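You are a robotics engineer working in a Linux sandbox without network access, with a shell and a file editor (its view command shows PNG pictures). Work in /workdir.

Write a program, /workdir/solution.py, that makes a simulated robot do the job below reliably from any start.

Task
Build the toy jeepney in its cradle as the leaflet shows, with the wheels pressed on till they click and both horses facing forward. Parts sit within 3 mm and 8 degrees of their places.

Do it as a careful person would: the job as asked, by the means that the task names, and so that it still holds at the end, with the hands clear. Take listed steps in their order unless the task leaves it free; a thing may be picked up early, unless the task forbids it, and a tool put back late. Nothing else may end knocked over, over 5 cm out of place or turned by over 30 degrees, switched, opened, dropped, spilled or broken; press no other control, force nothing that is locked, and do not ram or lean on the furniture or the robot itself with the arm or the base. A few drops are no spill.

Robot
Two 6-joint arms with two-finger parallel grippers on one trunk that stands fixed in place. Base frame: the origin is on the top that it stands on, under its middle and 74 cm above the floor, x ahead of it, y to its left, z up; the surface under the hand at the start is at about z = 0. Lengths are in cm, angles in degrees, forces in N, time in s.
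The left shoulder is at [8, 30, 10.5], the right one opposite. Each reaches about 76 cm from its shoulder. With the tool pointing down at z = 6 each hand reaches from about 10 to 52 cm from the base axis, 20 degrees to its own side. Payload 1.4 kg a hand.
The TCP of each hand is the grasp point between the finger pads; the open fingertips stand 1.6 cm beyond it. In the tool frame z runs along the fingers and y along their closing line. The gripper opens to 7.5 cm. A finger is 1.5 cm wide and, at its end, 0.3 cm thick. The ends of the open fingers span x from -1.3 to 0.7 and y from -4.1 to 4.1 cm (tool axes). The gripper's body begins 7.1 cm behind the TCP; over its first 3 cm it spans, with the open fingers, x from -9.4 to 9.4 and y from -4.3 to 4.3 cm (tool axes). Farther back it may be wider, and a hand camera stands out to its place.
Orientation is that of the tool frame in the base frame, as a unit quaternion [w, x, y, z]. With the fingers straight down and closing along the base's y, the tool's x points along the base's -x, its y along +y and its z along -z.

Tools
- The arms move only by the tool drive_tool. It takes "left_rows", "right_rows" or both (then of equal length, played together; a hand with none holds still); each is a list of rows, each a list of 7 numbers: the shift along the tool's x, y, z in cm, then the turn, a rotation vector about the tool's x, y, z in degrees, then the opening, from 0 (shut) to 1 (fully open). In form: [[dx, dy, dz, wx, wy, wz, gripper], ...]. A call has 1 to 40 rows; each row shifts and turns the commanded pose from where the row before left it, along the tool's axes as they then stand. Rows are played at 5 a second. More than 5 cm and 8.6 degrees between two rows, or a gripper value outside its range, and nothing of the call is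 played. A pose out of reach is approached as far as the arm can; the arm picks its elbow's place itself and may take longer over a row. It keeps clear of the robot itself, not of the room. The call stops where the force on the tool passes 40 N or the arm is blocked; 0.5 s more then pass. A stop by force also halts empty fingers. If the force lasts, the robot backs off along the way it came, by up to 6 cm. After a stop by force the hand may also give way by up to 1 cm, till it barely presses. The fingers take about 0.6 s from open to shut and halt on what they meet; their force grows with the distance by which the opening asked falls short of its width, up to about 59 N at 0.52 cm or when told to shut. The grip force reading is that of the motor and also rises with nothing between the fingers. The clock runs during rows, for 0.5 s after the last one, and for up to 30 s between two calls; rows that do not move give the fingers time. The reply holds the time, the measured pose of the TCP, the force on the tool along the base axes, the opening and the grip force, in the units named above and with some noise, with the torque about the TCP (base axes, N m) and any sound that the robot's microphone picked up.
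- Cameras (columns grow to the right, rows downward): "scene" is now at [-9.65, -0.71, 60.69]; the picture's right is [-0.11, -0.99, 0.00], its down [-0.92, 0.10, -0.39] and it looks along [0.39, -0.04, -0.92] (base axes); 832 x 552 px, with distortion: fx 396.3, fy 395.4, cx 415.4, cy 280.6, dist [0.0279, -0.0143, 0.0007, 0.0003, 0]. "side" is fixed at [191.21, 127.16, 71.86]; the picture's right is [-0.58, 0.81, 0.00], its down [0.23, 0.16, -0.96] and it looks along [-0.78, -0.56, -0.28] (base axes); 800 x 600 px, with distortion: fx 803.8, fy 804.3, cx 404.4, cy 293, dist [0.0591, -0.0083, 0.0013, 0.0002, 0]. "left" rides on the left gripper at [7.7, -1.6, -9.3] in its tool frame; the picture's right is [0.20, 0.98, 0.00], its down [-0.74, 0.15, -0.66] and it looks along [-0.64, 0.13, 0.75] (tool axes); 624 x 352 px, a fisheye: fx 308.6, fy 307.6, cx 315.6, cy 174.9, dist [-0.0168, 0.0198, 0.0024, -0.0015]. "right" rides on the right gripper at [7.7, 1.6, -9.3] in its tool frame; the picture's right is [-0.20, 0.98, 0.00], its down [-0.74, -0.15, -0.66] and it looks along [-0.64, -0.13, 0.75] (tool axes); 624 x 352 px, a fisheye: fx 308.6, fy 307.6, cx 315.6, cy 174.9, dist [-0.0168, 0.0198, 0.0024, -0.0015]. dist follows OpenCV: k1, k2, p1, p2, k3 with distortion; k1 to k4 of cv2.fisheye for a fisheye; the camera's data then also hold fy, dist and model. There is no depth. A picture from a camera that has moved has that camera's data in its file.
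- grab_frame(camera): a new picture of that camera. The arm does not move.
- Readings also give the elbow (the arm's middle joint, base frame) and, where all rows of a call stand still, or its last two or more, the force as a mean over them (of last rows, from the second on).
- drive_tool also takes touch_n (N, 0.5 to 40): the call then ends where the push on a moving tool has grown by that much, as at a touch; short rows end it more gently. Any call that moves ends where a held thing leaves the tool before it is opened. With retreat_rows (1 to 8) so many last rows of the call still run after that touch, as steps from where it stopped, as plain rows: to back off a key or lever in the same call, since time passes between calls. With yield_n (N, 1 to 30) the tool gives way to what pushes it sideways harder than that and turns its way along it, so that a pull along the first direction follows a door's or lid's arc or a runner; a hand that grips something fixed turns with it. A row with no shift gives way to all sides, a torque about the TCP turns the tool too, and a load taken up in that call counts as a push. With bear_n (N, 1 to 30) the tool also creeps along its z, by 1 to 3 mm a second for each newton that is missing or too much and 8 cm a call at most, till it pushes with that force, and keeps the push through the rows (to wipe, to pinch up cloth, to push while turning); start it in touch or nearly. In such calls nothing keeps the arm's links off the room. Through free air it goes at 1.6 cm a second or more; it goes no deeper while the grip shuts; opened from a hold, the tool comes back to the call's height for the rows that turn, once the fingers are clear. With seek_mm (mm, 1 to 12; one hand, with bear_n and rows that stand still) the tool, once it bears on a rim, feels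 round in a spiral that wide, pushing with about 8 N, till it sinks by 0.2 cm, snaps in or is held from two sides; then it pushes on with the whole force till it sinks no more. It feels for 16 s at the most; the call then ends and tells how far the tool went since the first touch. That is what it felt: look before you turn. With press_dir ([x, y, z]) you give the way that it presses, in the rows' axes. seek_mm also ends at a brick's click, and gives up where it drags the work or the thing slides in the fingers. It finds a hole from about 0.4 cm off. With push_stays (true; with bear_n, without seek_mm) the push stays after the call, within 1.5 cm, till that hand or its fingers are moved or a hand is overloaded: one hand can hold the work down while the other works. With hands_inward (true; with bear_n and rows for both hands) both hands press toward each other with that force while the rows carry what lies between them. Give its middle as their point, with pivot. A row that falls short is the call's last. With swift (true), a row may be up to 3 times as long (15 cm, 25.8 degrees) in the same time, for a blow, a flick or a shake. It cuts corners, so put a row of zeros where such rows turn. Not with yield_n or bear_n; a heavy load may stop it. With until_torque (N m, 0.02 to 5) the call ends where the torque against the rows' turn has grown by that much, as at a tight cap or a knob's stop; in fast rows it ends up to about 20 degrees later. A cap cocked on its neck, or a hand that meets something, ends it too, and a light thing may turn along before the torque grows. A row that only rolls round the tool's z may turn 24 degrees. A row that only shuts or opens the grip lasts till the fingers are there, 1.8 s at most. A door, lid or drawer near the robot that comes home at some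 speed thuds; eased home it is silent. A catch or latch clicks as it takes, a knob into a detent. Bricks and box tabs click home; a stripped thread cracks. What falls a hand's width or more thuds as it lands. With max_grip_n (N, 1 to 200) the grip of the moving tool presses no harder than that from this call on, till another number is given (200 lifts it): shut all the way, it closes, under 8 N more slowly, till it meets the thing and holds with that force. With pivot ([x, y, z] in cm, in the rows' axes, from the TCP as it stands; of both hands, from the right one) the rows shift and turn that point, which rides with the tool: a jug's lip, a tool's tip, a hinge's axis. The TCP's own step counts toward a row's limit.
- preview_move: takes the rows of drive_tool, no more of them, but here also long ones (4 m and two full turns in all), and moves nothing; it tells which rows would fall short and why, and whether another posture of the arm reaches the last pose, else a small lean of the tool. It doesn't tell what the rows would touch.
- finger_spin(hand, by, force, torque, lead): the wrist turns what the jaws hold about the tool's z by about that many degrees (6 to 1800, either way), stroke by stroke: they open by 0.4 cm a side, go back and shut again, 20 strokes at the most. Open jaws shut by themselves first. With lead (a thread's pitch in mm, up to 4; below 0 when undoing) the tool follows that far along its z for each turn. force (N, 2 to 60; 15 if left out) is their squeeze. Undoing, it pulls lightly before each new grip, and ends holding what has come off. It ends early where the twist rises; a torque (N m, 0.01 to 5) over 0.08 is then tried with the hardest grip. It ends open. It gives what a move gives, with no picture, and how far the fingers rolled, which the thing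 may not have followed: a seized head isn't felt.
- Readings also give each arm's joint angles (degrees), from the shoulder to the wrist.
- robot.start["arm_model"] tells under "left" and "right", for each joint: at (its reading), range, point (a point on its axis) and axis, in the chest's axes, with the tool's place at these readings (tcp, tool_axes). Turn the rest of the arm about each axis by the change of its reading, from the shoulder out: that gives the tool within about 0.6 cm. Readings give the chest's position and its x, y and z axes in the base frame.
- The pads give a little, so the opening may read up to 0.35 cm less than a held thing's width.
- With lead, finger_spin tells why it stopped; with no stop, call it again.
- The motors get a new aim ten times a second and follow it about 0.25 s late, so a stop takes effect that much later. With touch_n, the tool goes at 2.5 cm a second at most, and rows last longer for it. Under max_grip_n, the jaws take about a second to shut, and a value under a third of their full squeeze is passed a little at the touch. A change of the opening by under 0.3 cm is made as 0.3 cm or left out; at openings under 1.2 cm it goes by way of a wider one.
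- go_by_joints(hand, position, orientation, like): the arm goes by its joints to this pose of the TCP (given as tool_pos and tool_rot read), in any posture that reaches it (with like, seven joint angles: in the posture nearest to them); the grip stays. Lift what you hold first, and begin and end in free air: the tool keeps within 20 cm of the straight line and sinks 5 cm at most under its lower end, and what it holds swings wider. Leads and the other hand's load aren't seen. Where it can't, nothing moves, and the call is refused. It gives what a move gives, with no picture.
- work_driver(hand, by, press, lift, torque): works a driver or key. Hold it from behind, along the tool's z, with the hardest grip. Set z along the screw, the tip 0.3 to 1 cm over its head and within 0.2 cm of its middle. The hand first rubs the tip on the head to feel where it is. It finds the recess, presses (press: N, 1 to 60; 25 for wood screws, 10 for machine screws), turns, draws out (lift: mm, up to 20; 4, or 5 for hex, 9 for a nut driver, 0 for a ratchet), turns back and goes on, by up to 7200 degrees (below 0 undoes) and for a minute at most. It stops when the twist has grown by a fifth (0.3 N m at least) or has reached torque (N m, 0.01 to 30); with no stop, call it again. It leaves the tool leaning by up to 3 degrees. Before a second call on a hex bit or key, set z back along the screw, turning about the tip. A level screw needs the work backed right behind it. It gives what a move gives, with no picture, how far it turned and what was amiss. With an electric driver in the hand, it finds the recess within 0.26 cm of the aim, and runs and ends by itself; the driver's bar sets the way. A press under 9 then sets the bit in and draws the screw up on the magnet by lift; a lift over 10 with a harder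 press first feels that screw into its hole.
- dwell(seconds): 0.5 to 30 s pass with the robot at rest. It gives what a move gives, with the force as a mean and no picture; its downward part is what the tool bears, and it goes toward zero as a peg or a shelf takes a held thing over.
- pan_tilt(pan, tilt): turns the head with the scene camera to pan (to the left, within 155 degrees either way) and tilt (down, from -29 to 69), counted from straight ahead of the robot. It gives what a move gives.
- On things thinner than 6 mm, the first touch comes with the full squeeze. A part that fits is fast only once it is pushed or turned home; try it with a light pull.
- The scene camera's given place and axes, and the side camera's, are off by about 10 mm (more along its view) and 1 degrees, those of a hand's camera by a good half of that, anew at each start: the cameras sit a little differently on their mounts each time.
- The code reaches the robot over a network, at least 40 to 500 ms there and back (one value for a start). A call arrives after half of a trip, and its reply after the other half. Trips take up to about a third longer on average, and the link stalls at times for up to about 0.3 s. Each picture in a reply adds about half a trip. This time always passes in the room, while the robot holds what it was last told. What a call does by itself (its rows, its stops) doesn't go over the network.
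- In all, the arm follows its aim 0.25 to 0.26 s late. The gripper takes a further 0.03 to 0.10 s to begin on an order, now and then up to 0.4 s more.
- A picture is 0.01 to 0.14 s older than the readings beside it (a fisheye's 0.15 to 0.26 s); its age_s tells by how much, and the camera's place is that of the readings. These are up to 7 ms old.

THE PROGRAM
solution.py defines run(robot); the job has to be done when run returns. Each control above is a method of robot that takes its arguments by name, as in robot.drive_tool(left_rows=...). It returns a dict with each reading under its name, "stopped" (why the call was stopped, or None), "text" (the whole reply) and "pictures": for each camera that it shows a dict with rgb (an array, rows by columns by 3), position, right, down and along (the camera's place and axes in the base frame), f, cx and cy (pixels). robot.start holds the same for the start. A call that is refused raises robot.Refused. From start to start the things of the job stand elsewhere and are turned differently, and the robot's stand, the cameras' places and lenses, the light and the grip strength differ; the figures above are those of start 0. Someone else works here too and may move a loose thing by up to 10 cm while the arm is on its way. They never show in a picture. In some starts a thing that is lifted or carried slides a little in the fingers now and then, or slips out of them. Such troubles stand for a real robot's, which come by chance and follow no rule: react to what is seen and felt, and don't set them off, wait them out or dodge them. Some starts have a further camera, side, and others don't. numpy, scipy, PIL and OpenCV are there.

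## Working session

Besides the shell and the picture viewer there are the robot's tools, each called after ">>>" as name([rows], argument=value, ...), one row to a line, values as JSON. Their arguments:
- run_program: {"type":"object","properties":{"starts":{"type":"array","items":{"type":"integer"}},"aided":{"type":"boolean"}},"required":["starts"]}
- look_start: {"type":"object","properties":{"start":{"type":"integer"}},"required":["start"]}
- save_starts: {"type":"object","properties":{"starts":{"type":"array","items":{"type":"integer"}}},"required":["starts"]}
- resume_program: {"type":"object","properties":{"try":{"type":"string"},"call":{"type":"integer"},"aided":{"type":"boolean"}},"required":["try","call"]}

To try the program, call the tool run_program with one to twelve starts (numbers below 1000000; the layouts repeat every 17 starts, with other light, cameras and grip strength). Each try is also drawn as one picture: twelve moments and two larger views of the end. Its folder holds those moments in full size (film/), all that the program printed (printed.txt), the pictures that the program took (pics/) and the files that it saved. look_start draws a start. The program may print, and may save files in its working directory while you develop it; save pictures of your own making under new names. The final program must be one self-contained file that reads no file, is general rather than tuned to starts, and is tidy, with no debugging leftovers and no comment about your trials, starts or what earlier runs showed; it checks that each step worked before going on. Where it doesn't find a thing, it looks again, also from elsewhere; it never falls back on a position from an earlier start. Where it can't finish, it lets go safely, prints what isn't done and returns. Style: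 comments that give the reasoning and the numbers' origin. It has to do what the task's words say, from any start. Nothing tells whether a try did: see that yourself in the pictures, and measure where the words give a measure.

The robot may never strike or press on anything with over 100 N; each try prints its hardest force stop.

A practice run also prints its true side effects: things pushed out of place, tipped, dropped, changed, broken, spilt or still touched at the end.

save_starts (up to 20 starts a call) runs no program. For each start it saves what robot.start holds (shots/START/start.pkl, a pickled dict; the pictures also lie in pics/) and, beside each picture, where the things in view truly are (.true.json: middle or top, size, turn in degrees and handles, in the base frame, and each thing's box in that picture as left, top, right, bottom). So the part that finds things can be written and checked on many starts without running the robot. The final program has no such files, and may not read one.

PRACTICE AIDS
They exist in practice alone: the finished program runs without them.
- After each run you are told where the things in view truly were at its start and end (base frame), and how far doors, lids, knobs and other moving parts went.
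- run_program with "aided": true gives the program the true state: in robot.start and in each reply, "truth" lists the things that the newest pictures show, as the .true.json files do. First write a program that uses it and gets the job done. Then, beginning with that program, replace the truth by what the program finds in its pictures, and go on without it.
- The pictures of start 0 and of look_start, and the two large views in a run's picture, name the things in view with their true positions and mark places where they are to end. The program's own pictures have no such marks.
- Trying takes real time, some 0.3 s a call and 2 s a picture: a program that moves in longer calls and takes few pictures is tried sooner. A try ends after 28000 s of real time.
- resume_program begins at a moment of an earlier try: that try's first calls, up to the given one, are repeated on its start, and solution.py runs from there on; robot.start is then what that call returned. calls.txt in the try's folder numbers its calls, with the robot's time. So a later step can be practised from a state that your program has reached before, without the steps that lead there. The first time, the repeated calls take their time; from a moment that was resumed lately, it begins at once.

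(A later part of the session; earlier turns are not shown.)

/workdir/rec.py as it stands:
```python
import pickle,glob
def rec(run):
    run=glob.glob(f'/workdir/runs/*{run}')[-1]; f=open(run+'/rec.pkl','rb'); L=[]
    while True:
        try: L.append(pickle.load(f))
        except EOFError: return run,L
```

```bash
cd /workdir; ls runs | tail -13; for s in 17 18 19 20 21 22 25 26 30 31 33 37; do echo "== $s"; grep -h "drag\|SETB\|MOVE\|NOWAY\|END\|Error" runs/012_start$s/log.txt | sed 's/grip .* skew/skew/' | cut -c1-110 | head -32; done
```

```text
011_start8
012_start17
012_start18
012_start19
012_start20
012_start21
012_start22
012_start25
012_start26
012_start30
012_start31
012_start33
012_start37
== 17
  43  116.4  12.2m MOVE windscreen left cost 0.6 skew 0 0 0 to chassis
  61  147.2  15.7m MOVE panel left cost 2.1 skew 0 0 0 to chassis
  81  190.2  20.0m MOVE panel left cost 0.5 skew 0 0 0 to chassis
 104  225.9  23.5m MOVE roof right cost 6.3 skew 0 0 0 to table
 126  282.3  28.0m MOVE roof left cost 1.4 skew 0 0 0 to chassis
 162  344.9  32.4m MOVE sign left cost 6.5 skew 8 0 0 to roof
END real 2178.504759788513 cpu 115.970286775
== 18
  21   44.5   4.2m MOVE bench left cost 1.3 skew 0 0 0 to chassis
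  23   54.2   5.2m    SETBACK the bench is not where it was
  34   87.0   8.6m MOVE bench left cost 2.3 skew 0 0 0 to chassis
  54  125.2  13.0m MOVE bench left cost 0.8 skew 0 0 0 to chassis
  77  171.0  17.0m MOVE windscreen left cost 0.2 skew 0 0 0 to chassis
  97  211.1  20.8m MOVE bonnet left cost 7.7 skew 0 0 0 to table
 114  252.5  23.8m MOVE bonnet left cost 0.8 skew 0 0 0 to chassis
 134  291.6  26.9m MOVE panel left cost 0.1 skew 0 0 0 to chassis
 157  338.5  29.9m MOVE panel left cost 0.1 skew 0 0 0 to chassis
 178  384.5  32.1m MOVE roof left cost 6.1 skew 0 0 20 to chassis
 202  433.6  34.4m MOVE sign left cost 6.2 skew -8 0 0 to roof
 257  541.0  40.6m MOVE horse left cost 0.3 skew 0 0 0 to bonnet
 282  592.9  42.8m MOVE horse left cost 0.3 skew 0 0 0 to bonnet
END real 2663.3266694545746 cpu 136.553633828
== 19
  21   41.2   4.2m MOVE bench left cost 2.0 skew 0 0 0 to chassis
  44   76.5   8.7m    drag 77.62 22.69 2.86 -5.73 -4.02 0.00 5.02 1.59 2.86 0.08 2.37 -1.21
  57  105.5  11.8m    drag 77.41 22.53 2.86 -5.74 -4.00 0.00 5.02 1.59 2.86 0.08 2.37 -1.21
  68  133.3  14.1m    drag 77.52 22.24 2.73 -5.76 -3.98 0.00 5.11 1.38 2.73 0.08 2.38 -1.21
  79  162.4  16.4m    drag 77.33 21.91 2.73 -4.95 -3.39 0.00 5.13 1.31 2.73 0.10 2.38 -1.22
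  92  193.6  18.5m    drag 77.20 21.53 2.73 -4.97 -3.36 0.00 5.14 1.26 2.73 0.11 2.38 -1.22
 104  219.9  20.3m    drag 77.06 21.21 2.73 -4.99 -3.34 0.00 5.15 1.23 2.73 0.12 2.38 -1.23
 115  246.4  22.0m    drag 76.64 20.88 2.48 -4.18 -2.74 0.00 5.28 1.38 2.48 0.14 2.39 -1.24
 128  273.1  23.8m    drag 76.71 20.60 2.47 -4.19 -2.73 0.00 5.38 1.11 2.48 0.16 2.39 -1.24
 141  299.3  25.5m    drag 76.51 20.07 2.47 -3.37 -2.16 0.00 5.40 0.99 2.48 0.19 2.39 -1.25
 152  324.7  27.0m    drag 77.18 18.90 2.27 -2.54 -1.59 0.00 5.57 -0.12 2.28 0.21 2.31 -1.34
 163  345.9  28.2m MOVE bonnet left cost 17.8 skew -16 0 10 to table
 172  367.6  29.2m    SETBACK something is in the way of the bonnet
 172  367.6  29.2m MOVE bonnet left cost 22.0 skew -16 0 10 to table
 182  383.3  29.8m    SETBACK something is in the way of the bonnet
 182  383.3  29.9m MOVE bonnet left cost 21.1 skew -16 0 10 to table
 192  399.8  30.5m    SETBACK something is in the way of the bonnet
 197  415.5  31.2m MOVE bonnet left cost 19.3 skew -8 0 0 to table
 216  455.1  32.8m MOVE bonnet left cost 0.1 skew 0 0 0 to chassis
 238  497.6  35.1m MOVE horse left cost 0.5 skew 0 0 0 to bonnet
 258  533.3  36.9m MOVE horse left cost 3.1 skew 0 0 0 to bonnet
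 260  539.9  37.2m    SETBACK the left board is not where it was
 265  552.7  37.7m MOVE horse left cost 6.8 skew 0 0 0 to bonnet
END real 2370.9657306671143 cpu 175.125335419
== 20
  21   44.8   4.1m    drag 78.11 32.46 2.82 -9.59 2.82 0.00 4.12 -1.17 2.82 -0.58 -2.47 1.43
  32   73.8   7.2m MOVE bench left cost 9.6 skew -16 0 0 to chassis
  61  151.3  14.9m    drag 74.82 49.74 2.31 -7.30 -6.84 0.00 4.38 -1.69 2.41 2.17 -0.59 -0.93
  72  180.4  17.1m MOVE bench left cost 5.2 skew 0 0 0 to chassis
 112  248.0  23.3m MOVE bonnet left cost 0.1 skew 0 0 0 to chassis
 141  297.3  27.5m MOVE horse left cost 7.2 skew 16 0 0 to bonnet
 177  365.3  31.3m MOVE horse left cost 1.0 skew 0 0 0 to bonnet
END real 2030.9630196094513 cpu 94.130001692
== 21
  57  166.9  15.5m MOVE windscreen left cost 1.2 skew 0 0 0 to chassis
  75  199.6  18.9m MOVE panel left cost 0.5 skew 0 0 0 to chassis
  96  239.0  22.5m MOVE panel left cost 1.7 skew 0 0 0 to chassis
 117  276.1  26.1m MOVE roof left cost 0.5 skew 0 0 0 to chassis
 152  330.8  30.8m MOVE sign left cost 3.2 skew 0 0 0 to roof
 207  424.6  36.4m    SETBACK the bench cannot be reached
 207  424.6  36.9m    SETBACK the bench cannot be reached
 207  424.6  37.4m    SETBACK the bench cannot be reached
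 207  424.6  37.9m    SETBACK the bench cannot be reached
 207  424.6  38.4m    SETBACK the bench cannot be reached
 207  424.6  38.8m    SETBACK the bench cannot be reached
 207  424.6  39.4m    SETBACK the bench cannot be reached
 207  424.6  39.9m    SETBACK the bench cannot be reached
 207  424.6  40.4m    SETBACK the bench cannot be reached
 207  424.6  40.8m    SETBACK the bench cannot be reached
END real 2446.3731341362 cpu 308.386786322
== 22
  29   65.2   7.0m    drag 75.56 55.76 4.79 -2.06 -4.55 0.00 0.35 1.39 4.79 -0.67 -2.24 1.57
  42  100.2  11.0m    drag 75.31 48.31 4.11 -3.58 1.78 0.00 -3.74 3.15 4.11 2.01 -0.65 -0.38
  55  122.9  12.9m    drag 74.37 49.56 4.45 -9.03 4.30 0.00 -3.68 2.67 4.45 1.27 2.37 -1.55
  70  160.5  15.8m    drag 65.26 62.05 4.19 -9.04 -4.28 0.00 2.77 -2.83 4.18 1.59 1.96 -1.23
  83  197.7  18.1m MOVE bonnet left cost 5.0 skew 16 0 0 to chassis
  93  216.1  19.3m    SETBACK the fingers did not close on the bonnet
  93  216.1  19.3m MOVE bonnet left cost 7.6 skew 8 0 0 to chassis
 102  230.5  20.4m    SETBACK the bonnet sits in the fingers otherwise than planned
 102  230.5  20.5m MOVE bonnet left cost 5.1 skew 0 0 0 to table
 109  249.2  21.8m MOVE bonnet left cost 1.7 skew 0 0 0 to chassis
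 130  281.0  24.5m MOVE windscreen left cost 0.7 skew 0 0 0 to chassis
 149  310.8  26.9m MOVE panel left cost 0.5 skew 0 0 0 to chassis
 173  355.1  29.4m MOVE panel left cost 0.5 skew 0 0 0 to chassis
 197  397.6  31.4m MOVE roof left cost 1.1 skew 0 0 0 to chassis
 218  434.6  33.2m MOVE sign left cost 1.4 skew 0 0 0 to roof
END real 2279.1589443683624 cpu 132.766619612
== 25
  18   19.0   2.3m MOVE windscreen left cost 2.8 skew 0 0 0 to chassis
  40   69.0   8.5m MOVE bonnet left cost 3.0 skew -8 0 0 to chassis
  57   96.5  13.0m MOVE horse left cost 8.4 skew 16 0 0 to bonnet
  92  181.6  20.0m MOVE horse left cost 1.6 skew 0 0 0 to bonnet
 111  211.7  22.9m MOVE panel left cost 0.5 skew 0 0 0 to chassis
 132  243.5  25.7m MOVE panel left cost 2.0 skew 0 0 0 to chassis
 134  246.9  25.9m    SETBACK the panel is not where it was
 138  260.2  26.8m MOVE panel left cost 6.9 skew -16 0 0 to chassis
END real 1787.5488216876984 cpu 83.605088349
== 26
  24   54.4   5.7m    drag 76.07 36.96 3.90 -4.66 1.82 0.00 -1.90 -3.17 3.90 1.37 1.62 0.42
  37   92.7   9.4m    drag 73.70 46.94 3.43 -4.61 -6.53 0.00 -1.81 4.97 3.44 0.95 2.06 0.68
  52  135.4  13.0m MOVE bonnet left cost 3.4 skew 0 0 0 to chassis
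  83  194.6  18.5m MOVE bench left cost 1.5 skew 0 0 0 to chassis
 110  242.0  22.5m MOVE bench left cost 4.3 skew 0 0 0 to chassis
 131  279.6  25.7m MOVE horse left cost 0.2 skew 0 0 0 to bonnet
 150  317.4  28.5m MOVE horse left cost 2.4 skew 0 0 0 to bonnet
END real 1925.4953837394714 cpu 83.181861009
== 30
  18   16.6   2.4m    drag 76.96 47.86 3.02 -4.89 1.04 0.00 -5.21 0.62 3.03 2.06 -0.45 -0.26
  29   52.8   6.2m    drag 76.14 48.43 2.78 -7.98 -0.56 0.00 -5.39 0.47 2.78 0.87 2.43 -1.46
  42   83.3   9.7m    drag 70.50 50.22 2.84 -3.24 -2.34 0.00 -3.90 -0.99 2.84 2.33 0.41 0.17
  55  127.1  13.3m MOVE bench left cost 12.8 skew 16 0 -10 to chassis
  59  150.8  14.9m    SETBACK the bench is not where it was
  66  168.1  16.5m MOVE bench left cost 13.6 skew 16 0 -10 to chassis
  77  199.6  18.5m    SETBACK the bench sits in the fingers otherwise than planned
  77  199.6  18.8m MOVE bench left cost 8.7 skew 0 0 0 to table
  83  228.7  21.2m MOVE bench left cost 1.2 skew 0 0 0 to chassis
 104  257.7  23.7m MOVE bench left cost 4.6 skew 0 0 0 to chassis
 115  271.7  24.7m    SETBACK the bench sits in the fingers otherwise than planned
 115  271.7  24.9m MOVE bench left cost 7.5 skew 0 0 0 to table
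 122  296.9  26.8m MOVE bench left cost 1.5 skew 0 0 0 to chassis
 140  322.9  28.6m MOVE panel left cost 0.5 skew 0 0 0 to chassis
 159  352.0  30.1m MOVE panel left cost 2.9 skew -8 0 0 to chassis
 183  389.4  32.1m MOVE roof left cost 1.1 skew 0 0 0 to chassis
 205  423.0  34.5m    SETBACK the sign cannot be reached
 205  423.0  35.1m    SETBACK the sign cannot be reached
 205  423.0  35.7m    SETBACK the sign cannot be reached
 205  423.0  36.2m    SETBACK the sign cannot be reached
 205  423.0  36.8m    SETBACK the sign cannot be reached
 205  423.0  37.3m    SETBACK the sign cannot be reached
 205  423.0  37.8m    SETBACK the sign cannot be reached
 205  423.0  38.4m    SETBACK the sign cannot be reached
 205  423.0  38.8m    SETBACK the sign cannot be reached
 205  423.0  39.2m    SETBACK the sign cannot be reached
END real 2353.144115924835 cpu 386.167089982
== 31
  27   51.7   6.1m MOVE bench left cost 14.6 skew 16 0 -10 to chassis
  97  156.5  18.3m    SETBACK the bench does not go into its place
  97  156.5  18.8m MOVE bench left cost 8.0 skew 0 0 0 to table
 107  210.9  23.2m MOVE bench left cost 1.2 skew 0 0 0 to chassis
 127  242.4  25.7m MOVE bench left cost 1.2 skew 0 0 0 to chassis
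 193  329.2  30.8m    SETBACK the bench does not go into its place
 193  329.2  30.8m MOVE bench left cost 4.4 skew 0 0 0 to chassis
 251  399.0  34.7m    SETBACK the bench does not go into its place
 251  399.0  35.3m MOVE bench left cost 5.6 skew 0 0 0 to table
 257  428.9  37.1m MOVE bench right cost 2.0 skew 0 0 0 to chassis
 326  531.3  42.1m    SETBACK the bench does not go into its place
 326  531.3  42.1m MOVE bench right cost 5.8 skew 0 0 0 to chassis
 336  543.1  42.7m MOVE windscreen right cost 1.3 skew 0 0 0 to chassis
 359  576.0  44.3m MOVE bonnet left cost 6.8 skew 0 0 -20 to chassis
END real 2700.9136736392975 cpu 160.470578907
== 33
  27   59.2   6.4m MOVE bench left cost 6.8 skew 16 0 0 to chassis
  46   92.2  11.4m    drag 76.65 29.26 2.48 -7.16 6.98 0.00 -3.48 -1.43 2.48 1.12 1.84 0.59
  60  122.7  14.2m MOVE bench left cost 18.0 skew -8 0 35 to chassis
 131  230.2  24.0m    SETBACK the bench does not go into its place
 131  230.2  24.0m MOVE bench left cost 6.3 skew 0 0 0 to chassis
 194  306.7  30.3m    SETBACK the bench does not go into its place
 194  306.7  30.5m MOVE bench left cost 8.3 skew 0 0 0 to table
 204  342.2  32.0m MOVE bench left cost 1.8 skew 0 0 0 to chassis
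 228  383.3  33.8m MOVE bonnet left cost 3.1 skew 0 0 0 to chassis
 264  437.3  37.1m MOVE horse left cost 4.3 skew 0 0 0 to bonnet
 268  445.6  37.5m    SETBACK the left board is not where it was
 273  457.8  38.3m MOVE horse left cost 8.4 skew 0 0 0 to bonnet
 282  478.1  39.1m    SETBACK out of reach
 282  478.1  39.3m MOVE horse left cost 9.1 skew 0 0 0 to bonnet
END real 2618.046452522278 cpu 147.37047772
== 37
  21   44.8   4.9m MOVE bonnet left cost 0.1 skew 0 0 0 to chassis
  42   83.4   9.9m MOVE panel left cost 10.1 skew 0 0 0 to table
  56  124.5  13.9m MOVE horse left cost 16.5 skew 0 0 0 to table
  77  180.2  18.0m    SETBACK the horse does not sit right
 113  306.1  25.3m    SETBACK the horse was not found
 146  422.2  30.0m    SETBACK the horse was not found
 184  567.5  35.1m    SETBACK the horse was not found
 222  705.5  39.7m    SETBACK the horse was not found
 257  831.8  43.5m    SETBACK the horse was not found
END real 2703.4286501407623 cpu 155.036162495
```

```bash
cd /workdir && cat ins.py; cat tr.py; cat ov.py; awk '$1>=27 && $1<=60' runs/012_start31/log.txt | cut -c1-215
```

```text
# summary of insertion attempts: ins.py RUNPREFIX [kinds]
import sys,glob,re
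for d in sorted(glob.glob(f'/workdir/runs/{sys.argv[1]}*')):
    kind=None; last=''; out=[]
    for l in open(d+'/log.txt'):
        w=l.split()
        if 'MOVE' in w: kind=w[4]; show=len(sys.argv)<3 or kind in sys.argv[2:]; cnt=0; show and out.append(f"\n {w[0]} {kind} {w[5][0]} c{w[7]} skew {' '.join(w[-5:-2])} to {w[-1]}:")
        elif kind and show:
            if 'look' in w and 'err' in w: last=' '.join(w[w.index('err')+1:][:3]); tr=' '.join(w[w.index('true')+1:][:3])
            if 'hover' in w:
                cnt+=1
                if cnt<=5: out.append(f"\n     {w[0]} hover[{' '.join(w[4:7])}] err[{last}]")
            elif 'seated' in w and cnt<=5: out.append(f" ->[{' '.join(w[4:7])}]")
            elif 'press' in w and cnt<=5: out.append(f" p{w[4]}:{w[5]}")
            elif 'LEFT' in w: out.append(f"\n     LEFT after {cnt} true {tr} err {last}")
            elif 'SETBACK' in w: out.append('\n     SETBACK '+' '.join(w[4:]))
    if out: print(d[-11:],''.join(out))
# truth changes over a run: tr.py RUN [min move]
import sys,numpy as np
from rec import rec
run,L=rec(sys.argv[1]); th=float(sys.argv[2]) if len(sys.argv)>2 else .5; flt=sys.argv[3:]
last={}
for n,(k,a,r) in enumerate(L):
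    for t in r.get('truth',[]):
        if flt and not any(x in t['name'] for x in flt): continue
        c=np.array(t['centre']); key=t['name']; P=last.setdefault(key,[])
        d=[np.linalg.norm(c-p[0])+abs((t['yaw']-p[1]+180)%360-180)/15 for p in P]
        if not d or min(d)>th: P.append((c,t['yaw'])); print(n,key,c,t['yaw'],t['size'],t['foot_top_z'])
# overlays of looks: ov.py run n1 n2 ... [x=scale] [c=x,y,w,h] [raw] [cols=3]
from load import *
a=sys.argv[2:]; o=dict(x.split('=') for x in a if '=' in x); run=glob.glob(f'/workdir/runs/*{sys.argv[1]}')[-1]; ims=[]; ns=[x for x in a if x.isdigit()]
sc=float(o.get('x',1)); crop=eval(o['c']) if 'c' in o else None
for n in ns:
    im,lens,scene=pickle.load(open(f'{run}/o{int(n):04d}.pkl','rb')); lens.image=im
    ims.append(draw(None,Shot(None,None,None,lens),sc,crop,float(o.get('g',.75)),[] if 'raw' in a else [(Shape(s),T) for s,T in scene]))
mont(ims,int(o.get('cols',3)),ns)
  27   51.7   5.8m   look bench 0.93/0.9/255, hand 0.86/0.5/900, bench 0.64/1.0/304, left board 0.88/1.5/214, bonnet 0.69/1.4/520 || true -16.0 34.2 1.1 yaw 153 err 0.07 -0.05 -0.16
  27   51.7   5.8m   fit bench 41 34 107 0.65/6.9
  27   51.7   6.1m MOVE bench left cost 14.6 grip -4.95 0.00 2.15 | 0.0 130.0 0.0 skew 16 0 -10 to chassis
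  28   70.1   7.6m l rows 11  lag 0.05 0.18 0.12 | -0.3 -0.0 0.4 F 5 -3 2 w 3.99  
  29   70.1   7.7m   look hand 0.78/0.3/748, bench 0.52/1.2/226 || true 19.0 45.7 1.1 yaw 91 err 0.06 0.04 -0.21
  30   71.8   7.9m l rows 3  lag -0.41 -0.16 -0.05 | 0.3 -0.4 -0.1 F 13 -6 -1 w 2.7  
  31   71.8   8.0m   look hand 0.72/0.3/651, bench! 0.24/1.4/176, left board! 0.29/1.3/96, bonnet 0.41/2.4/271 || true 19.0 45.7 1.1 yaw 91 err 0.15 0.02 -0.23
  32   74.0   8.2m l rows 4  lag 0.13 0.16 0.11 | -0.1 0.3 0.5 F -10 4 -1 w 2.7  
  33   74.0   8.4m   look hand 0.74/0.3/651, bench! 0.21/0.9/208, bonnet! 0.33/2.2/256 || true 19.0 45.7 1.1 yaw 91 err 0.15 0.02 -0.23
  34   75.8   8.5m l rows 2  lag 0.14 0.14 0.08 | -0.0 0.2 0.5 F -8 3 -1 w 2.7  
  35   77.4   8.7m l rows 5  lag 0.15 0.17 0.11 | -0.2 0.3 0.5 F -8 3 -1 w 2.7  
  36   78.4   8.9m l rows 2  lag 0.07 0.13 -0.01 | -0.2 0.4 0.6 F 8 -4 3 w 1.56  
  36   78.4   8.9m   gripped 1.56 of 1.5 off 0.06 0.01 0.08 | 0.1 -0.2 -0.0
  37   79.4   9.0m l rows 2  lag -0.00 0.05 0.00 | -0.1 0.0 0.1 F 7 -3 3 w 1.56  
  38   80.9   9.3m l rows 4  lag 0.10 0.08 0.16 | -0.3 0.1 0.1 F -9 3 0 w 1.56  
  39   80.9   9.4m   look hand 0.70/0.3/652, bench! 0.08/1.3/205, bonnet! 0.31/1.9/221 || true 19.4 45.7 3.1 yaw 84 err 0.27 -0.12 -0.42
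  40   85.6  10.2m l rows 16  lag -0.41 -0.00 -0.03 | 0.2 -0.4 0.2 F 2 -3 1 w 1.52  
  41   85.6  10.4m   look hand! 0.28/0.6/652, bench! 0.20/0.5/203, chassis 0.42/2.2/879, left board 0.45/0.9/371, right board 0.38/0.9/283 || true 5.7 -1.9 8.6 yaw -1 err -0.41 0.10 -0.13
  42   88.7  10.8m l rows 4  lag -0.09 0.05 0.11 | 0.4 -0.5 0.1 F 0 1 2 w 1.52  
  43   88.7  10.9m   look hand! 0.24/0.7/643, bench! 0.15/1.0/196, chassis 0.42/1.0/895, left board 0.51/0.4/301, right board! 0.24/1.1/332 || true 6.1 -2.1 7.5 yaw -1 err -0.35 0.12 -0.19
  44   91.6  11.2m l rows 2  lag -0.22 -0.03 0.08 | 0.1 -0.7 -0.0 F -1 -1 2 w 1.52  
  45   92.7  11.3m l rows 2  lag -0.31 -0.05 0.05 | -0.1 -0.8 -0.2 F 1 -1 1 w 1.52  
  46   93.7  11.4m l rows 2  lag -0.33 -0.00 0.02 | -0.2 -0.8 -0.1 F -2 2 -2 w 1.52  
  46   93.7  11.4m   hover 0.02 -0.07 1.07 | -0.1 0.0 -0.0 in hand -1.57 0.00 5.06 | -0.0 -129.8 -0.0
  47   95.3  11.6m l rows 5  lag 0.03 0.02 0.13 | -0.4 -0.2 0.1 F -0 0 4 w 1.52  
  47   95.3  11.6m   seated 0.16 -0.03 0.74 | -0.3 -0.6 0.0 in hand -1.57 0.00 5.06 | -0.0 -129.8 -0.0
  48   96.5  11.8m l rows 3  lag 0.45 0.06 0.03 | -0.6 0.8 0.4 F -2 3 1 w 1.52  
  48   96.5  11.8m   seated 0.37 -0.04 0.75 | -0.3 -1.0 0.1 in hand -1.57 0.00 5.06 | -0.0 -129.8 -0.0
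  49   97.5  11.9m l rows 2  lag 0.14 0.12 -0.09 | -0.5 0.5 0.2 F -0 2 -2 w 1.52  
  50   98.6  12.0m l rows 2  lag -0.16 -0.02 -0.11 | -0.3 -0.1 0.2 F 0 0 -3 w 1.52  
  51   98.6  12.1m   look hand! 0.24/0.6/632, bench! 0.14/0.9/189, chassis 0.46/1.7/778, left board 0.52/0.4/264 || true 5.8 -2.0 6.8 yaw -1 err -0.35 0.15 -0.17
  52  101.1  12.4m l rows 2  lag -0.26 -0.09 -0.16 | -0.1 -0.3 0.1 F 1 -1 -1 w 1.52  
  53  102.1  12.5m l rows 2  lag -0.26 -0.13 -0.13 | 0.2 -0.3 -0.0 F 1 -1 -2 w 1.52  
  53  102.1  12.5m   hover -0.02 0.07 1.13 | 0.3 -0.0 0.2 in hand -1.57 0.00 5.06 | -0.0 -129.8 -0.0
  54  103.7  12.6m l rows 5  lag 0.00 -0.21 0.04 | 0.1 -0.3 -0.0 F -0 0 2 w 1.52  
  54  103.7  12.6m   seated 0.03 0.07 0.66 | -0.1 0.1 -0.1 in hand -1.57 0.00 5.06 | -0.0 -129.8 -0.0
  55  104.9  12.7m l rows 3  lag 0.37 0.00 0.08 | -0.3 0.4 0.0 F 1 -2 4 w 1.52  
  55  104.9  12.7m   seated 0.22 -0.23 0.71 | -0.2 -0.7 -0.2 in hand -1.57 0.00 5.06 | -0.0 -129.8 -0.0
  56  106.0  12.8m l rows 2  lag 0.02 -0.02 -0.08 | -0.2 0.2 -0.1 F 2 -2 -2 w 1.52  
  57  107.0  12.9m l rows 2  lag -0.14 -0.01 -0.09 | -0.2 -0.2 -0.1 F 1 -1 -3 w 1.52  
  58  107.0  13.1m   look hand! 0.21/0.7/633, bench! 0.14/0.6/196, chassis 0.45/0.8/847, left board 0.52/1.0/305 || true 5.7 -2.1 6.9 yaw -1 err -0.35 0.07 -0.10
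  59  109.5  13.2m l rows 2  lag -0.21 -0.02 -0.04 | -0.3 -0.4 -0.1 F 1 -2 -1 w 1.52  
  59  109.5  13.2m   hover -0.23 -0.02 1.07 | 0.0 0.2 -0.1 in hand -1.57 0.00 5.06 | -0.0 -129.8 -0.0
  60  111.1  13.4m l rows 5  lag 0.10 0.06 0.08 | -0.4 -0.2 -0.1 F 0 0 3 w 1.52  
  60  111.1  13.4m   seated -0.05 -0.09 0.68 | -0.1 -0.2 -0.1 in hand -1.57 0.00 5.06 | -0.0 -129.8 -0.0
```

```bash
cd /workdir && export OMP_NUM_THREADS=1 && python ov.py 012_start31 29 31 39 41 43 51 cols=2 x=1.4
```

```text
(no output)
```

View /workdir/v/m.jpg

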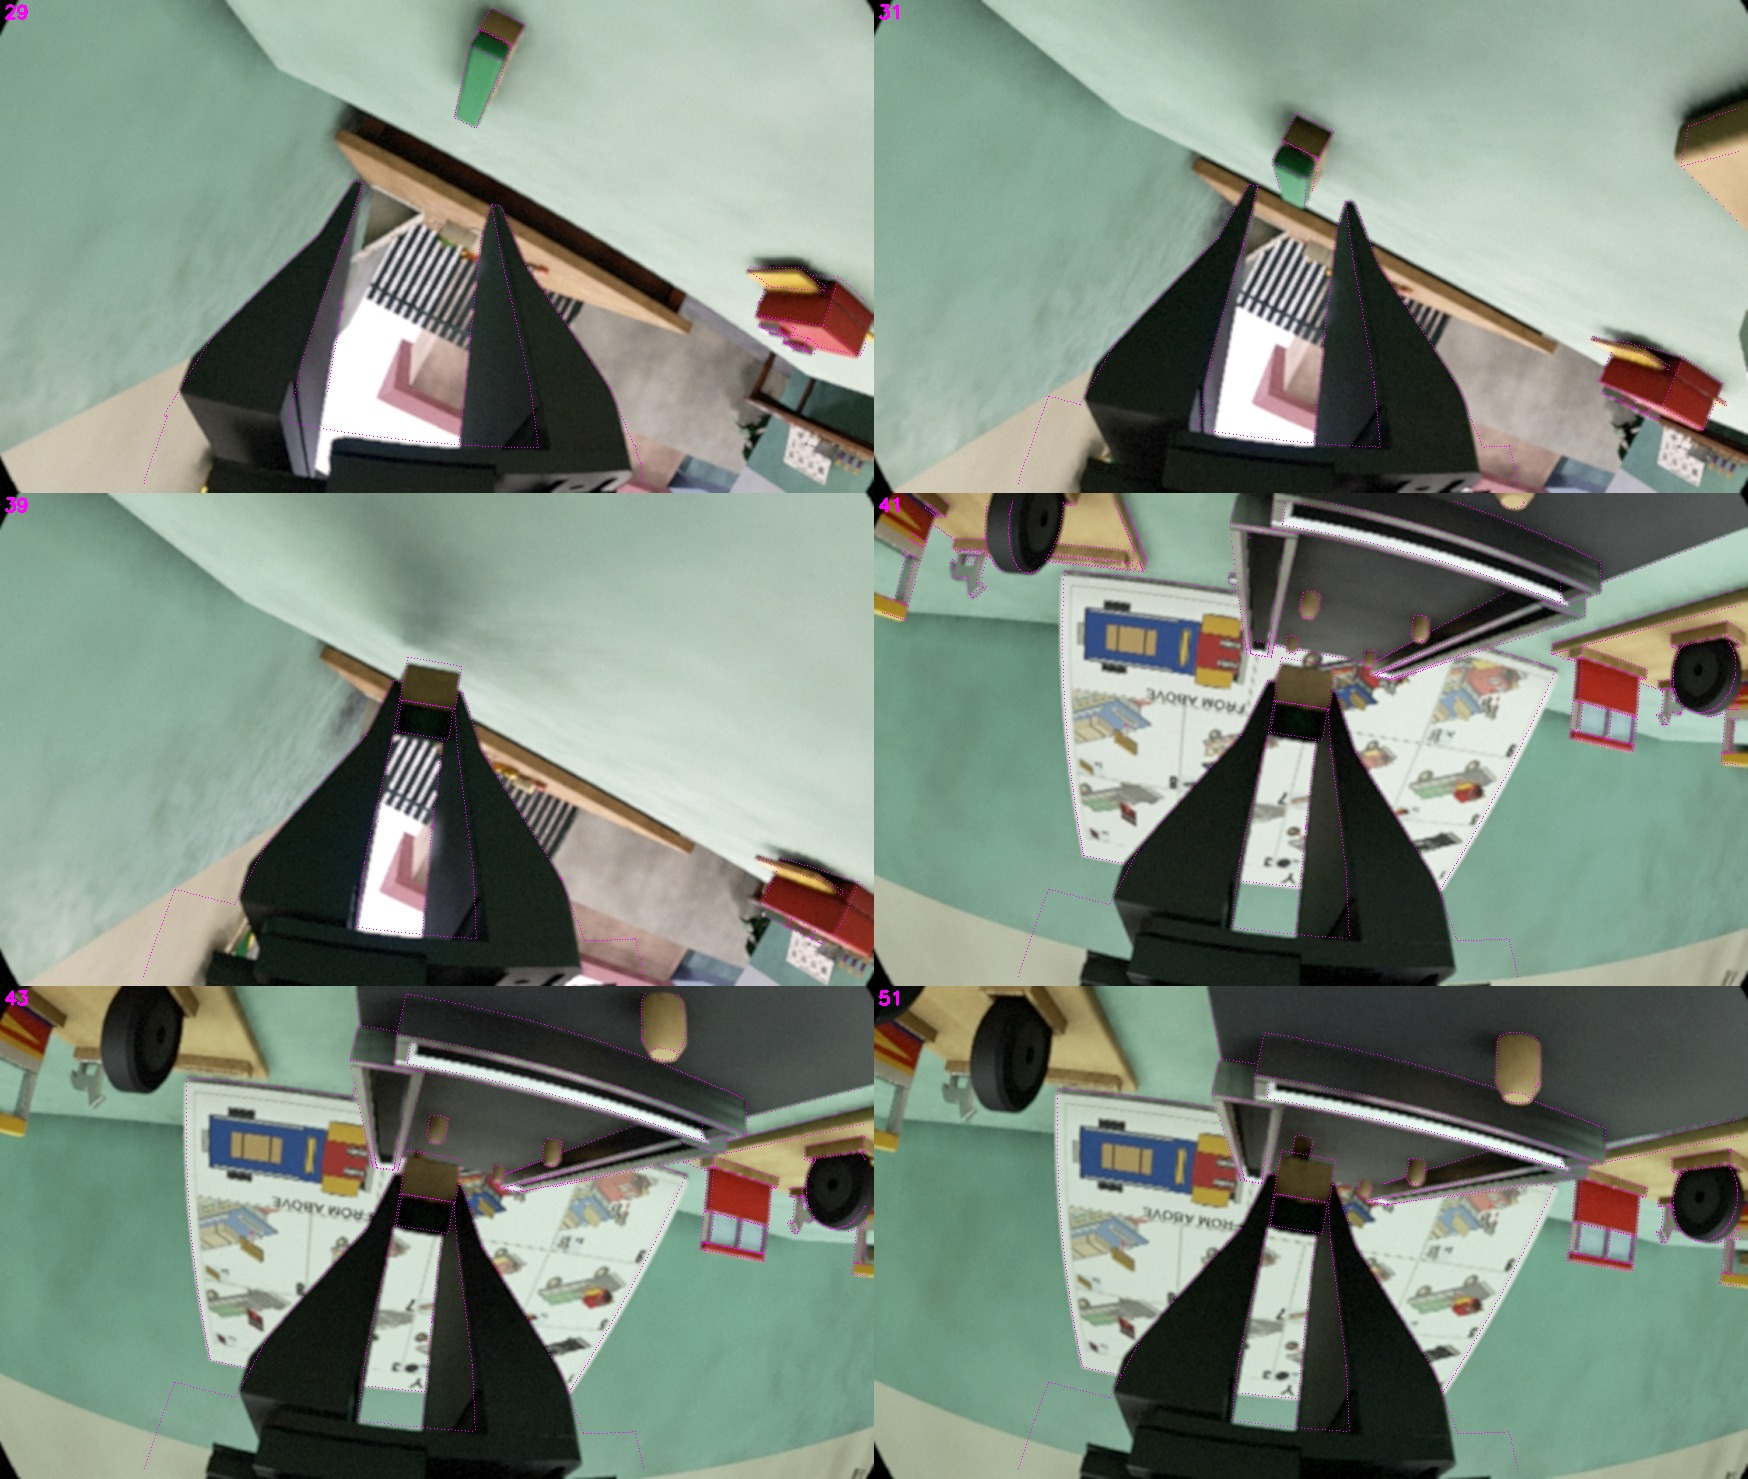

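```bash
cd /workdir && python ins.py 012_start31 bench | cut -c1-200; python ins.py 012_start33 bench | cut -c1-200
```

```text
012_start31 
 27 bench l c14.6 skew 16 0 -10 to chassis:
     46 hover[0.02 -0.07 1.07] err[-0.35 0.12 -0.19] ->[0.16 -0.03 0.74] ->[0.37 -0.04 0.75]
     53 hover[-0.02 0.07 1.13] err[-0.35 0.15 -0.17] ->[0.03 0.07 0.66] ->[0.22 -0.23 0.71]
     59 hover[-0.23 -0.02 1.07] err[-0.35 0.07 -0.10] ->[-0.05 -0.09 0.68] ->[0.23 -0.16 0.71]
     66 hover[0.18 0.08 1.13] err[-0.38 0.06 -0.21] ->[0.28 -0.04 0.69] ->[0.38 -0.02 0.68]
     73 hover[0.00 0.10 1.16] err[-0.37 0.04 -0.17] ->[0.20 0.18 0.70] ->[0.30 0.08 0.76]
     SETBACK the bench does not go into its place
 97 bench l c8.0 skew 0 0 0 to table:
     LEFT after 0 true -23.4 21.6 1.1 err 0.02 -0.28 -0.01
 107 bench l c1.2 skew 0 0 0 to chassis:
     122 hover[0.04 0.03 1.06] err[-0.09 -0.03 -0.06] ->[-0.03 -0.12 0.34] ->[0.02 -0.05 0.22] ->[0.01 -0.10 0.04]
     LEFT after 1 true 5.7 -2.0 5.9 err 0.00 0.06 -0.05
 127 bench l c1.2 skew 0 0 0 to chassis:
     143 hover[-0.02 -0.05 1.06] err[0.06 -0.08 -0.15] ->[-0.07 -0.08 0.70] ->[-0.10 -0.06 0.65]
     150 hover[-0.01 -0.01 1.03] err[0.12 -0.15 -0.18] ->[-0.18 -0.05 0.73] ->[-0.19 0.06 0.65]
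     156 hover[-0.19 -0.03 1.04] err[0.12 -0.07 -0.22] ->[-0.18 0.02 0.66] ->[-0.18 0.06 0.60]
     161 hover[0.19 0.00 1.08] err[0.19 -0.17 -0.18] ->[0.10 0.03 0.67] ->[0.12 0.02 0.59]
     169 hover[0.03 0.09 1.21] err[0.16 -0.11 -0.20] ->[-0.14 0.15 0.64] ->[-0.14 0.19 0.53]
     SETBACK the bench does not go into its place
 193 bench l c4.4 skew 0 0 0 to chassis:
     199 hover[0.00 0.02 1.09] err[0.13 -0.13 -0.24] ->[-0.12 -0.01 0.61] ->[-0.11 0.05 0.52]
     207 hover[-0.03 -0.01 0.97] err[0.24 -0.15 -0.28] ->[0.05 -0.03 0.70] ->[0.04 -0.05 0.63]
     213 hover[-0.18 -0.04 1.15] err[0.16 -0.15 -0.26] ->[-0.43 0.04 0.62] ->[-0.40 -0.02 0.53]
     221 hover[0.16 0.08 1.13] err[0.26 -0.10 -0.25] ->[0.16 -0.03 0.66] ->[0.13 0.05 0.61]
     229 hover[-0.19 0.06 0.98] err[0.24 -0.18 -0.19] ->[-0.14 0.17 0.62] ->[-0.15 0.19 0.56]
     SETBACK the bench does not go into its place
 251 bench l c5.6 skew 0 0 0 to table:
     LEFT after 0 true -14.6 -8.0 1.1 err -0.07 0.06 -0.09
 257 bench r c2.0 skew 0 0 0 to chassis:
     274 hover[0.01 0.02 1.11] err[0.27 0.01 -0.36] ->[-0.01 -0.01 0.53] ->[-0.05 -0.00 0.48]
     281 hover[0.00 0.06 1.05] err[-0.01 -0.02 -0.17] ->[-0.02 0.22 0.60] ->[0.08 0.19 0.54]
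     288 hover[0.17 -0.08 1.10] err[-0.02 -0.07 -0.17] ->[0.14 -0.01 0.73] ->[0.18 0.03 0.62]
     295 hover[-0.19 0.02 1.15] err[-0.07 -0.04 -0.19] ->[-0.13 0.03 0.69] ->[-0.10 0.03 0.60]
     303 hover[-0.07 -0.04 1.05] err[-0.04 -0.02 -0.12] ->[-0.02 -0.17 0.73] ->[-0.03 -0.16 0.60]
     SETBACK the bench does not go into its place
 326 bench r c5.8 skew 0 0 0 to chassis:
     331 hover[0.03 -0.08 1.09] err[-0.06 -0.07 -0.12] ->[-0.10 -0.01 0.37] ->[-0.06 0.03 0.13] ->[0.08 -0.01 0.06]
     LEFT after 1 true 5.7 2.0 5.9 err -0.02 -0.11 -0.08
012_start33 
 27 bench l c6.8 skew 16 0 0 to chassis:
     41 hover[0.00 -0.03 1.10] err[-0.08 0.01 0.02] ->[0.01 -0.03 0.50] ->[-0.01 0.02 0.20] ->[0.01 0.02 0.15]
     LEFT after 1 true 5.7 -1.9 5.9 err -0.07 -0.01 0.01
 60 bench l c18.0 skew -8 0 35 to chassis:
     76 hover[0.06 -0.04 1.11] err[-0.79 0.08 -0.59] ->[0.13 -0.07 0.65] ->[0.21 0.03 0.63]
     84 hover[-0.07 -0.02 1.13] err[-0.78 0.01 -0.53] ->[0.28 0.11 0.63] ->[0.31 0.06 0.69]
     91 hover[-0.12 -0.04 1.13] err[-0.76 0.04 -0.55] ->[-0.15 0.05 0.62] ->[0.06 0.09 0.62]
     97 hover[0.12 -0.01 1.15] err[-0.74 -0.02 -0.50] ->[0.17 0.00 0.62] ->[0.40 -0.03 0.66]
     104 hover[-0.01 0.13 1.11] err[-0.72 0.04 -0.50] ->[-0.08 0.03 0.65] ->[0.12 0.03 0.58]
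     SETBACK the bench does not go into its place
 131 bench l c6.3 skew 0 0 0 to chassis:
     138 hover[0.11 -0.02 1.17] err[-0.74 -0.02 -0.53] ->[0.05 -0.01 0.68] ->[0.13 0.05 0.67]
     146 hover[-0.01 0.03 1.10] err[-0.79 -0.03 -0.55] ->[0.38 0.05 0.66] ->[0.37 0.09 0.70]
     154 hover[-0.13 0.03 1.20] err[-0.82 -0.01 -0.48] ->[0.08 -0.11 0.62] ->[0.09 0.01 0.61]
     162 hover[0.06 -0.01 0.99] err[-0.70 -0.04 -0.49] ->[0.24 0.08 0.74] ->[0.29 0.01 0.68]
     169 hover[-0.08 0.17 1.05] err[-0.72 0.01 -0.53] ->[-0.05 0.12 0.62] ->[0.09 0.15 0.62]
     SETBACK the bench does not go into its place
 194 bench l c8.3 skew 0 0 0 to table:
     LEFT after 0 true 11.1 -15.1 1.1 err -0.37 -0.36 0.30
 204 bench l c1.8 skew 0 0 0 to chassis:
     219 hover[0.05 -0.04 1.11] err[0.02 -0.02 0.01] ->[0.01 -0.07 0.25] ->[-0.01 0.03 0.14] ->[-0.02 0.05 0.10]
     LEFT after 1 true 5.7 2.0 5.9 err 0.02 -0.00 0.02
```

```bash
cd /workdir && awk '$1>=107 && $1<=150' runs/012_start31/log.txt | grep -v "rows" | cut -c1-225; python tr.py 012_start31 0.25 bench | cut -c1-120 | tail -42
```

```text
 107  210.9  23.1m   look right board 0.82/1.8/759, hand 0.69/0.6/865, right board 0.70/1.1/633, chassis 0.40/0.5/823, sign 0.83/1.0/124 
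 107  210.9  23.2m   fit right board 17 -14 -52 0.54/13.4
 107  210.9  23.2m MOVE bench left cost 1.2 grip -0.25 0.00 2.52 | 0.0 170.0 0.0 skew 0 0 0 to chassis
 109  217.3  23.6m   look hand 0.85/0.7/741, bench 0.77/0.7/198, chassis 0.51/1.5/824, bench 0.81/1.5/382 || true -23.4 21.6 1.1 yaw 9 err 0.01 -0.15 -0.03
 111  219.6  23.8m   look hand 0.90/0.6/644, bench 0.73/1.3/413, chassis 0.48/0.3/768, bench 0.79/1.2/372 || true -23.4 21.6 1.1 yaw 9 err 0.01 -0.14 -0.05
 113  221.9  23.9m   look hand 0.88/0.6/647, bench 0.76/1.5/420, chassis 0.49/0.6/703, bench 0.78/0.9/343 || true -23.4 21.6 1.1 yaw 9 err 0.02 -0.15 -0.06
 115  225.6  24.1m   gripped 1.52 of 1.5 off -0.07 -0.08 0.07 | 0.0 0.0 0.5
 117  227.2  24.3m   look hand 0.73/0.6/606, bench 0.67/0.7/374, chassis 0.47/0.7/634, bench 0.75/1.0/421 || true -23.3 21.6 2.5 yaw 9 err 0.02 -0.18 -0.09
 119  231.9  24.8m   look hand 0.56/0.8/588, bench 0.71/0.6/369, chassis 0.51/1.5/692, left board 0.85/0.7/444, right board 0.84/0.8/457 || true 5.7 -1.9 8.1 yaw 0 err -0.07 0.01 -0.05
 121  234.0  25.0m   look hand 0.56/0.6/598, bench 0.69/0.5/368, chassis 0.51/2.6/714, left board 0.84/1.8/448, right board 0.86/1.8/493 || true 5.6 -1.8 6.8 yaw 0 err -0.09 -0.03 -0.06
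 122  235.9  25.1m   hover 0.04 0.03 1.06 | -0.0 -0.2 0.1 in hand 0.23 -0.02 2.44 | -0.1 -169.8 -0.8
 123  237.6  25.3m   seated -0.03 -0.12 0.34 | -0.0 -0.2 0.1 in hand 0.23 -0.02 2.44 | -0.1 -169.8 -0.8
 124  238.8  25.4m   seated 0.02 -0.05 0.22 | 0.1 0.2 0.2 in hand 0.23 -0.02 2.44 | -0.1 -169.8 -0.8
 125  240.0  25.5m   seated 0.01 -0.10 0.04 | -0.0 -0.1 -0.1 in hand 0.23 -0.02 2.44 | -0.1 -169.8 -0.8
 127  242.4  25.7m   look hand 0.68/0.5/633, chassis 0.43/1.6/668, bench 0.80/0.7/384, left board 0.84/1.2/454, right board 0.84/0.8/430 || true 5.7 -2.0 5.9 yaw 0 err 0.00 0.06 -0.05
 127  242.4  25.7m   LEFT bench -0.00 0.02 0.01 | -0.8 0.4 0.2
 127  242.4  25.7m    corners 0.06 0.04 0.06 0.04 0.18 0.13 0.18 0.13 0.00 0.04
 127  242.4  25.7m MOVE bench left cost 1.2 grip -0.25 0.00 2.52 | 0.0 170.0 0.0 skew 0 0 0 to chassis
 129  249.3  26.1m   look hand 0.81/0.3/739, bench 0.80/1.9/280, bonnet 0.70/1.8/454 || true -16.0 34.2 1.1 yaw 153 err -0.02 -0.06 0.02
 131  251.0  26.2m   look hand 0.87/0.2/645, bench 0.59/0.9/415, bonnet 0.68/1.4/564 || true -16.0 34.2 1.1 yaw 153 err -0.03 -0.05 0.02
 133  252.8  26.4m   look hand 0.90/0.2/648, bench 0.60/2.4/439, left board 0.85/1.4/83, bonnet 0.62/1.0/528 || true -16.0 34.2 1.1 yaw 153 err -0.04 -0.06 0.03
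 135  256.0  26.5m   gripped 1.52 of 1.5 off -0.13 -0.08 -0.15 | 0.1 0.1 0.0
 137  257.6  26.7m   look hand 0.82/0.4/648, bench 0.59/0.9/349, left board 0.81/0.9/72, bonnet 0.61/0.9/474 || true -15.9 34.4 2.3 yaw 153 err -0.07 -0.09 0.04
 139  264.3  27.2m   look hand 0.68/0.4/633, bench 0.62/0.9/336, chassis 0.38/2.7/310, left board 0.82/1.7/492, right board 0.83/0.9/364, bench 0.81/1.6/529 || true 5.7 2.3 8.1 yaw 0 err 0.03 -0.12 -0.09
 141  267.1  27.5m   look hand 0.60/0.4/631, bench 0.70/0.8/334, chassis 0.40/3.8/348, left board 0.85/0.8/514, right board 0.83/1.2/390, bench 0.74/1.6/607 || true 5.5 2.1 7.0 yaw 0 err 0.06 -0.08 -0.15
 143  270.4  27.7m   hover -0.02 -0.05 1.06 | -0.2 0.1 -0.1 in hand 0.28 -0.02 2.70 | 0.2 -169.7 -0.7
 144  272.0  27.8m   seated -0.07 -0.08 0.70 | -0.0 0.1 -0.2 in hand 0.28 -0.02 2.70 | 0.2 -169.7 -0.7
 145  273.2  27.8m   seated -0.10 -0.06 0.65 | 0.0 -0.0 -0.2 in hand 0.28 -0.02 2.70 | 0.2 -169.7 -0.7
 148  275.5  28.0m   look hand 0.63/0.4/629, bench 0.73/0.6/337, chassis 0.42/2.4/396, left board 0.85/1.3/498, right board 0.79/1.3/375, bench 0.79/1.6/522 || true 5.9 1.9 7.1 yaw 0 err 0.12 -0.15 -0.18
 150  278.3  28.1m   hover -0.01 -0.01 1.03 | -0.1 0.1 0.1 in hand 0.27 -0.02 2.71 | 0.3 -169.7 -0.9
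74 toy bench [32.2 -6.5  6.8] -46.0 [10.0, 1.6, 2.2] [5.6, 7.9]
83 toy bench [31.5 -6.1  6.8] -46.0 [10.0, 1.6, 2.2] [5.6, 7.9]
90 toy bench [32.  -6.9  7.3] -46.0 [10.0, 1.6, 2.2] [6.2, 8.4]
98 toy bench [27.9 31.3  3.8] -36.0 [10.0, 1.6, 2.2] [2.6, 5.0]
100 toy bench [27.9 31.   1.8] -36.0 [10.0, 1.6, 2.2] [0.7, 2.9]
101 toy bench [27.8 31.   1.1] -36.0 [10.0, 1.6, 2.2] [0.0, 2.2]
116 toy bench [27.9 31.   2.5] -36.0 [10.0, 1.6, 2.2] [1.3, 3.6]
118 toy bench [31.8 -6.2  8.1] -45.0 [10.0, 1.6, 2.2] [7.0, 9.2]
120 toy bench [31.8 -6.   6.8] -45.0 [10.0, 1.6, 2.2] [5.7, 7.9]
123 toy bench [31.7 -6.2  6.2] -45.0 [10.0, 1.6, 2.2] [5.0, 7.3]
126 toy bench [31.7 -6.2  5.9] -45.0 [10.0, 1.6, 2.2] [4.8, 7.0]
136 toy bench [42.2 34.8  2.3] 108.0 [10.0, 1.6, 2.2] [1.2, 3.4]
138 toy bench [34.7 -3.2  8.1] -45.0 [10.0, 1.6, 2.2] [7.0, 9.3]
140 toy bench [34.5 -3.2  7. ] -45.0 [10.0, 1.6, 2.2] [5.9, 8.1]
142 toy bench [34.5 -3.4  7.2] -45.0 [10.0, 1.6, 2.2] [6.0, 8.3]
144 toy bench [34.4 -3.3  6.7] -45.0 [10.0, 1.6, 2.2] [5.6, 7.9]
168 toy bench [34.4 -3.   7.2] -45.0 [10.0, 1.6, 2.2] [6.1, 8.3]
170 toy bench [34.5 -3.   6.7] -45.0 [10.0, 1.6, 2.2] [5.6, 7.8]
183 toy bench [34.  -2.9  6.7] -45.0 [10.0, 1.6, 2.2] [5.6, 7.9]
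185 toy bench [34.2 -3.1  6.8] -45.0 [10.0, 1.6, 2.2] [5.7, 7.9]
186 toy bench [34.7 -3.6  7.3] -45.0 [10.0, 1.6, 2.2] [6.1, 8.4]
191 toy bench [34.7 -3.3  6.8] -45.0 [10.0, 1.6, 2.2] [5.6, 7.9]
195 toy bench [34.6 -3.3  8.4] -45.0 [10.0, 1.6, 2.2] [7.2, 9.5]
235 toy bench [34.2 -3.3  7.4] -45.0 [10.0, 1.6, 2.2] [6.3, 8.5]
242 toy bench [34.1 -3.1  7.2] -45.0 [10.0, 1.6, 2.2] [6.1, 8.3]
252 toy bench [13.4  3.9  3.8] -119.0 [10.0, 1.6, 2.2] [2.7, 4.9]
254 toy bench [13.1  4.   1.6] -119.0 [10.0, 1.6, 2.2] [0.5, 2.7]
255 toy bench [13.1  3.9  1.1] -119.0 [10.0, 1.6, 2.2] [0.0, 2.2]
267 toy bench [13.1  3.9  2.2] -119.0 [10.0, 1.6, 2.2] [1.1, 3.4]
269 toy bench [34.3 -2.5  8.8] 136.0 [10.0, 1.6, 2.2] [7.6, 9.9]
271 toy bench [34.2 -3.2  7.3] 135.0 [10.0, 1.6, 2.2] [6.1, 8.4]
274 toy bench [34.4 -3.4  7.3] 135.0 [10.0, 1.6, 2.2] [6.2, 8.4]
275 toy bench [34.4 -3.3  6.7] 135.0 [10.0, 1.6, 2.2] [5.6, 7.8]
277 toy bench [34.5 -3.2  7.1] 135.0 [10.0, 1.6, 2.2] [5.9, 8.2]
294 toy bench [34.5 -3.7  6.8] 135.0 [10.0, 1.6, 2.2] [5.7, 8.0]
295 toy bench [34.6 -3.6  7.1] 135.0 [10.0, 1.6, 2.2] [5.9, 8.2]
299 toy bench [34.8 -3.4  7.1] 135.0 [10.0, 1.6, 2.2] [5.9, 8.3]
309 toy bench [34.3 -3.5  7.1] 136.0 [10.0, 1.6, 2.2] [5.9, 8.3]
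320 toy bench [34.7 -3.4  6.8] 135.0 [10.0, 1.6, 2.2] [5.7, 8.0]
327 toy bench [34.5 -3.6  8.4] 135.0 [10.0, 1.6, 2.2] [7.2, 9.5]
332 toy bench [34.5 -3.4  6.3] 135.0 [10.0, 1.6, 2.2] [5.2, 7.5]
335 toy bench [34.5 -3.4  5.9] 135.0 [10.0, 1.6, 2.2] [4.8, 7.0]
```

```bash
cd /workdir && export OMP_NUM_THREADS=1 && python ov.py 012_start31 141 148 cols=1 x=2.6
```

```text
(no output)
```

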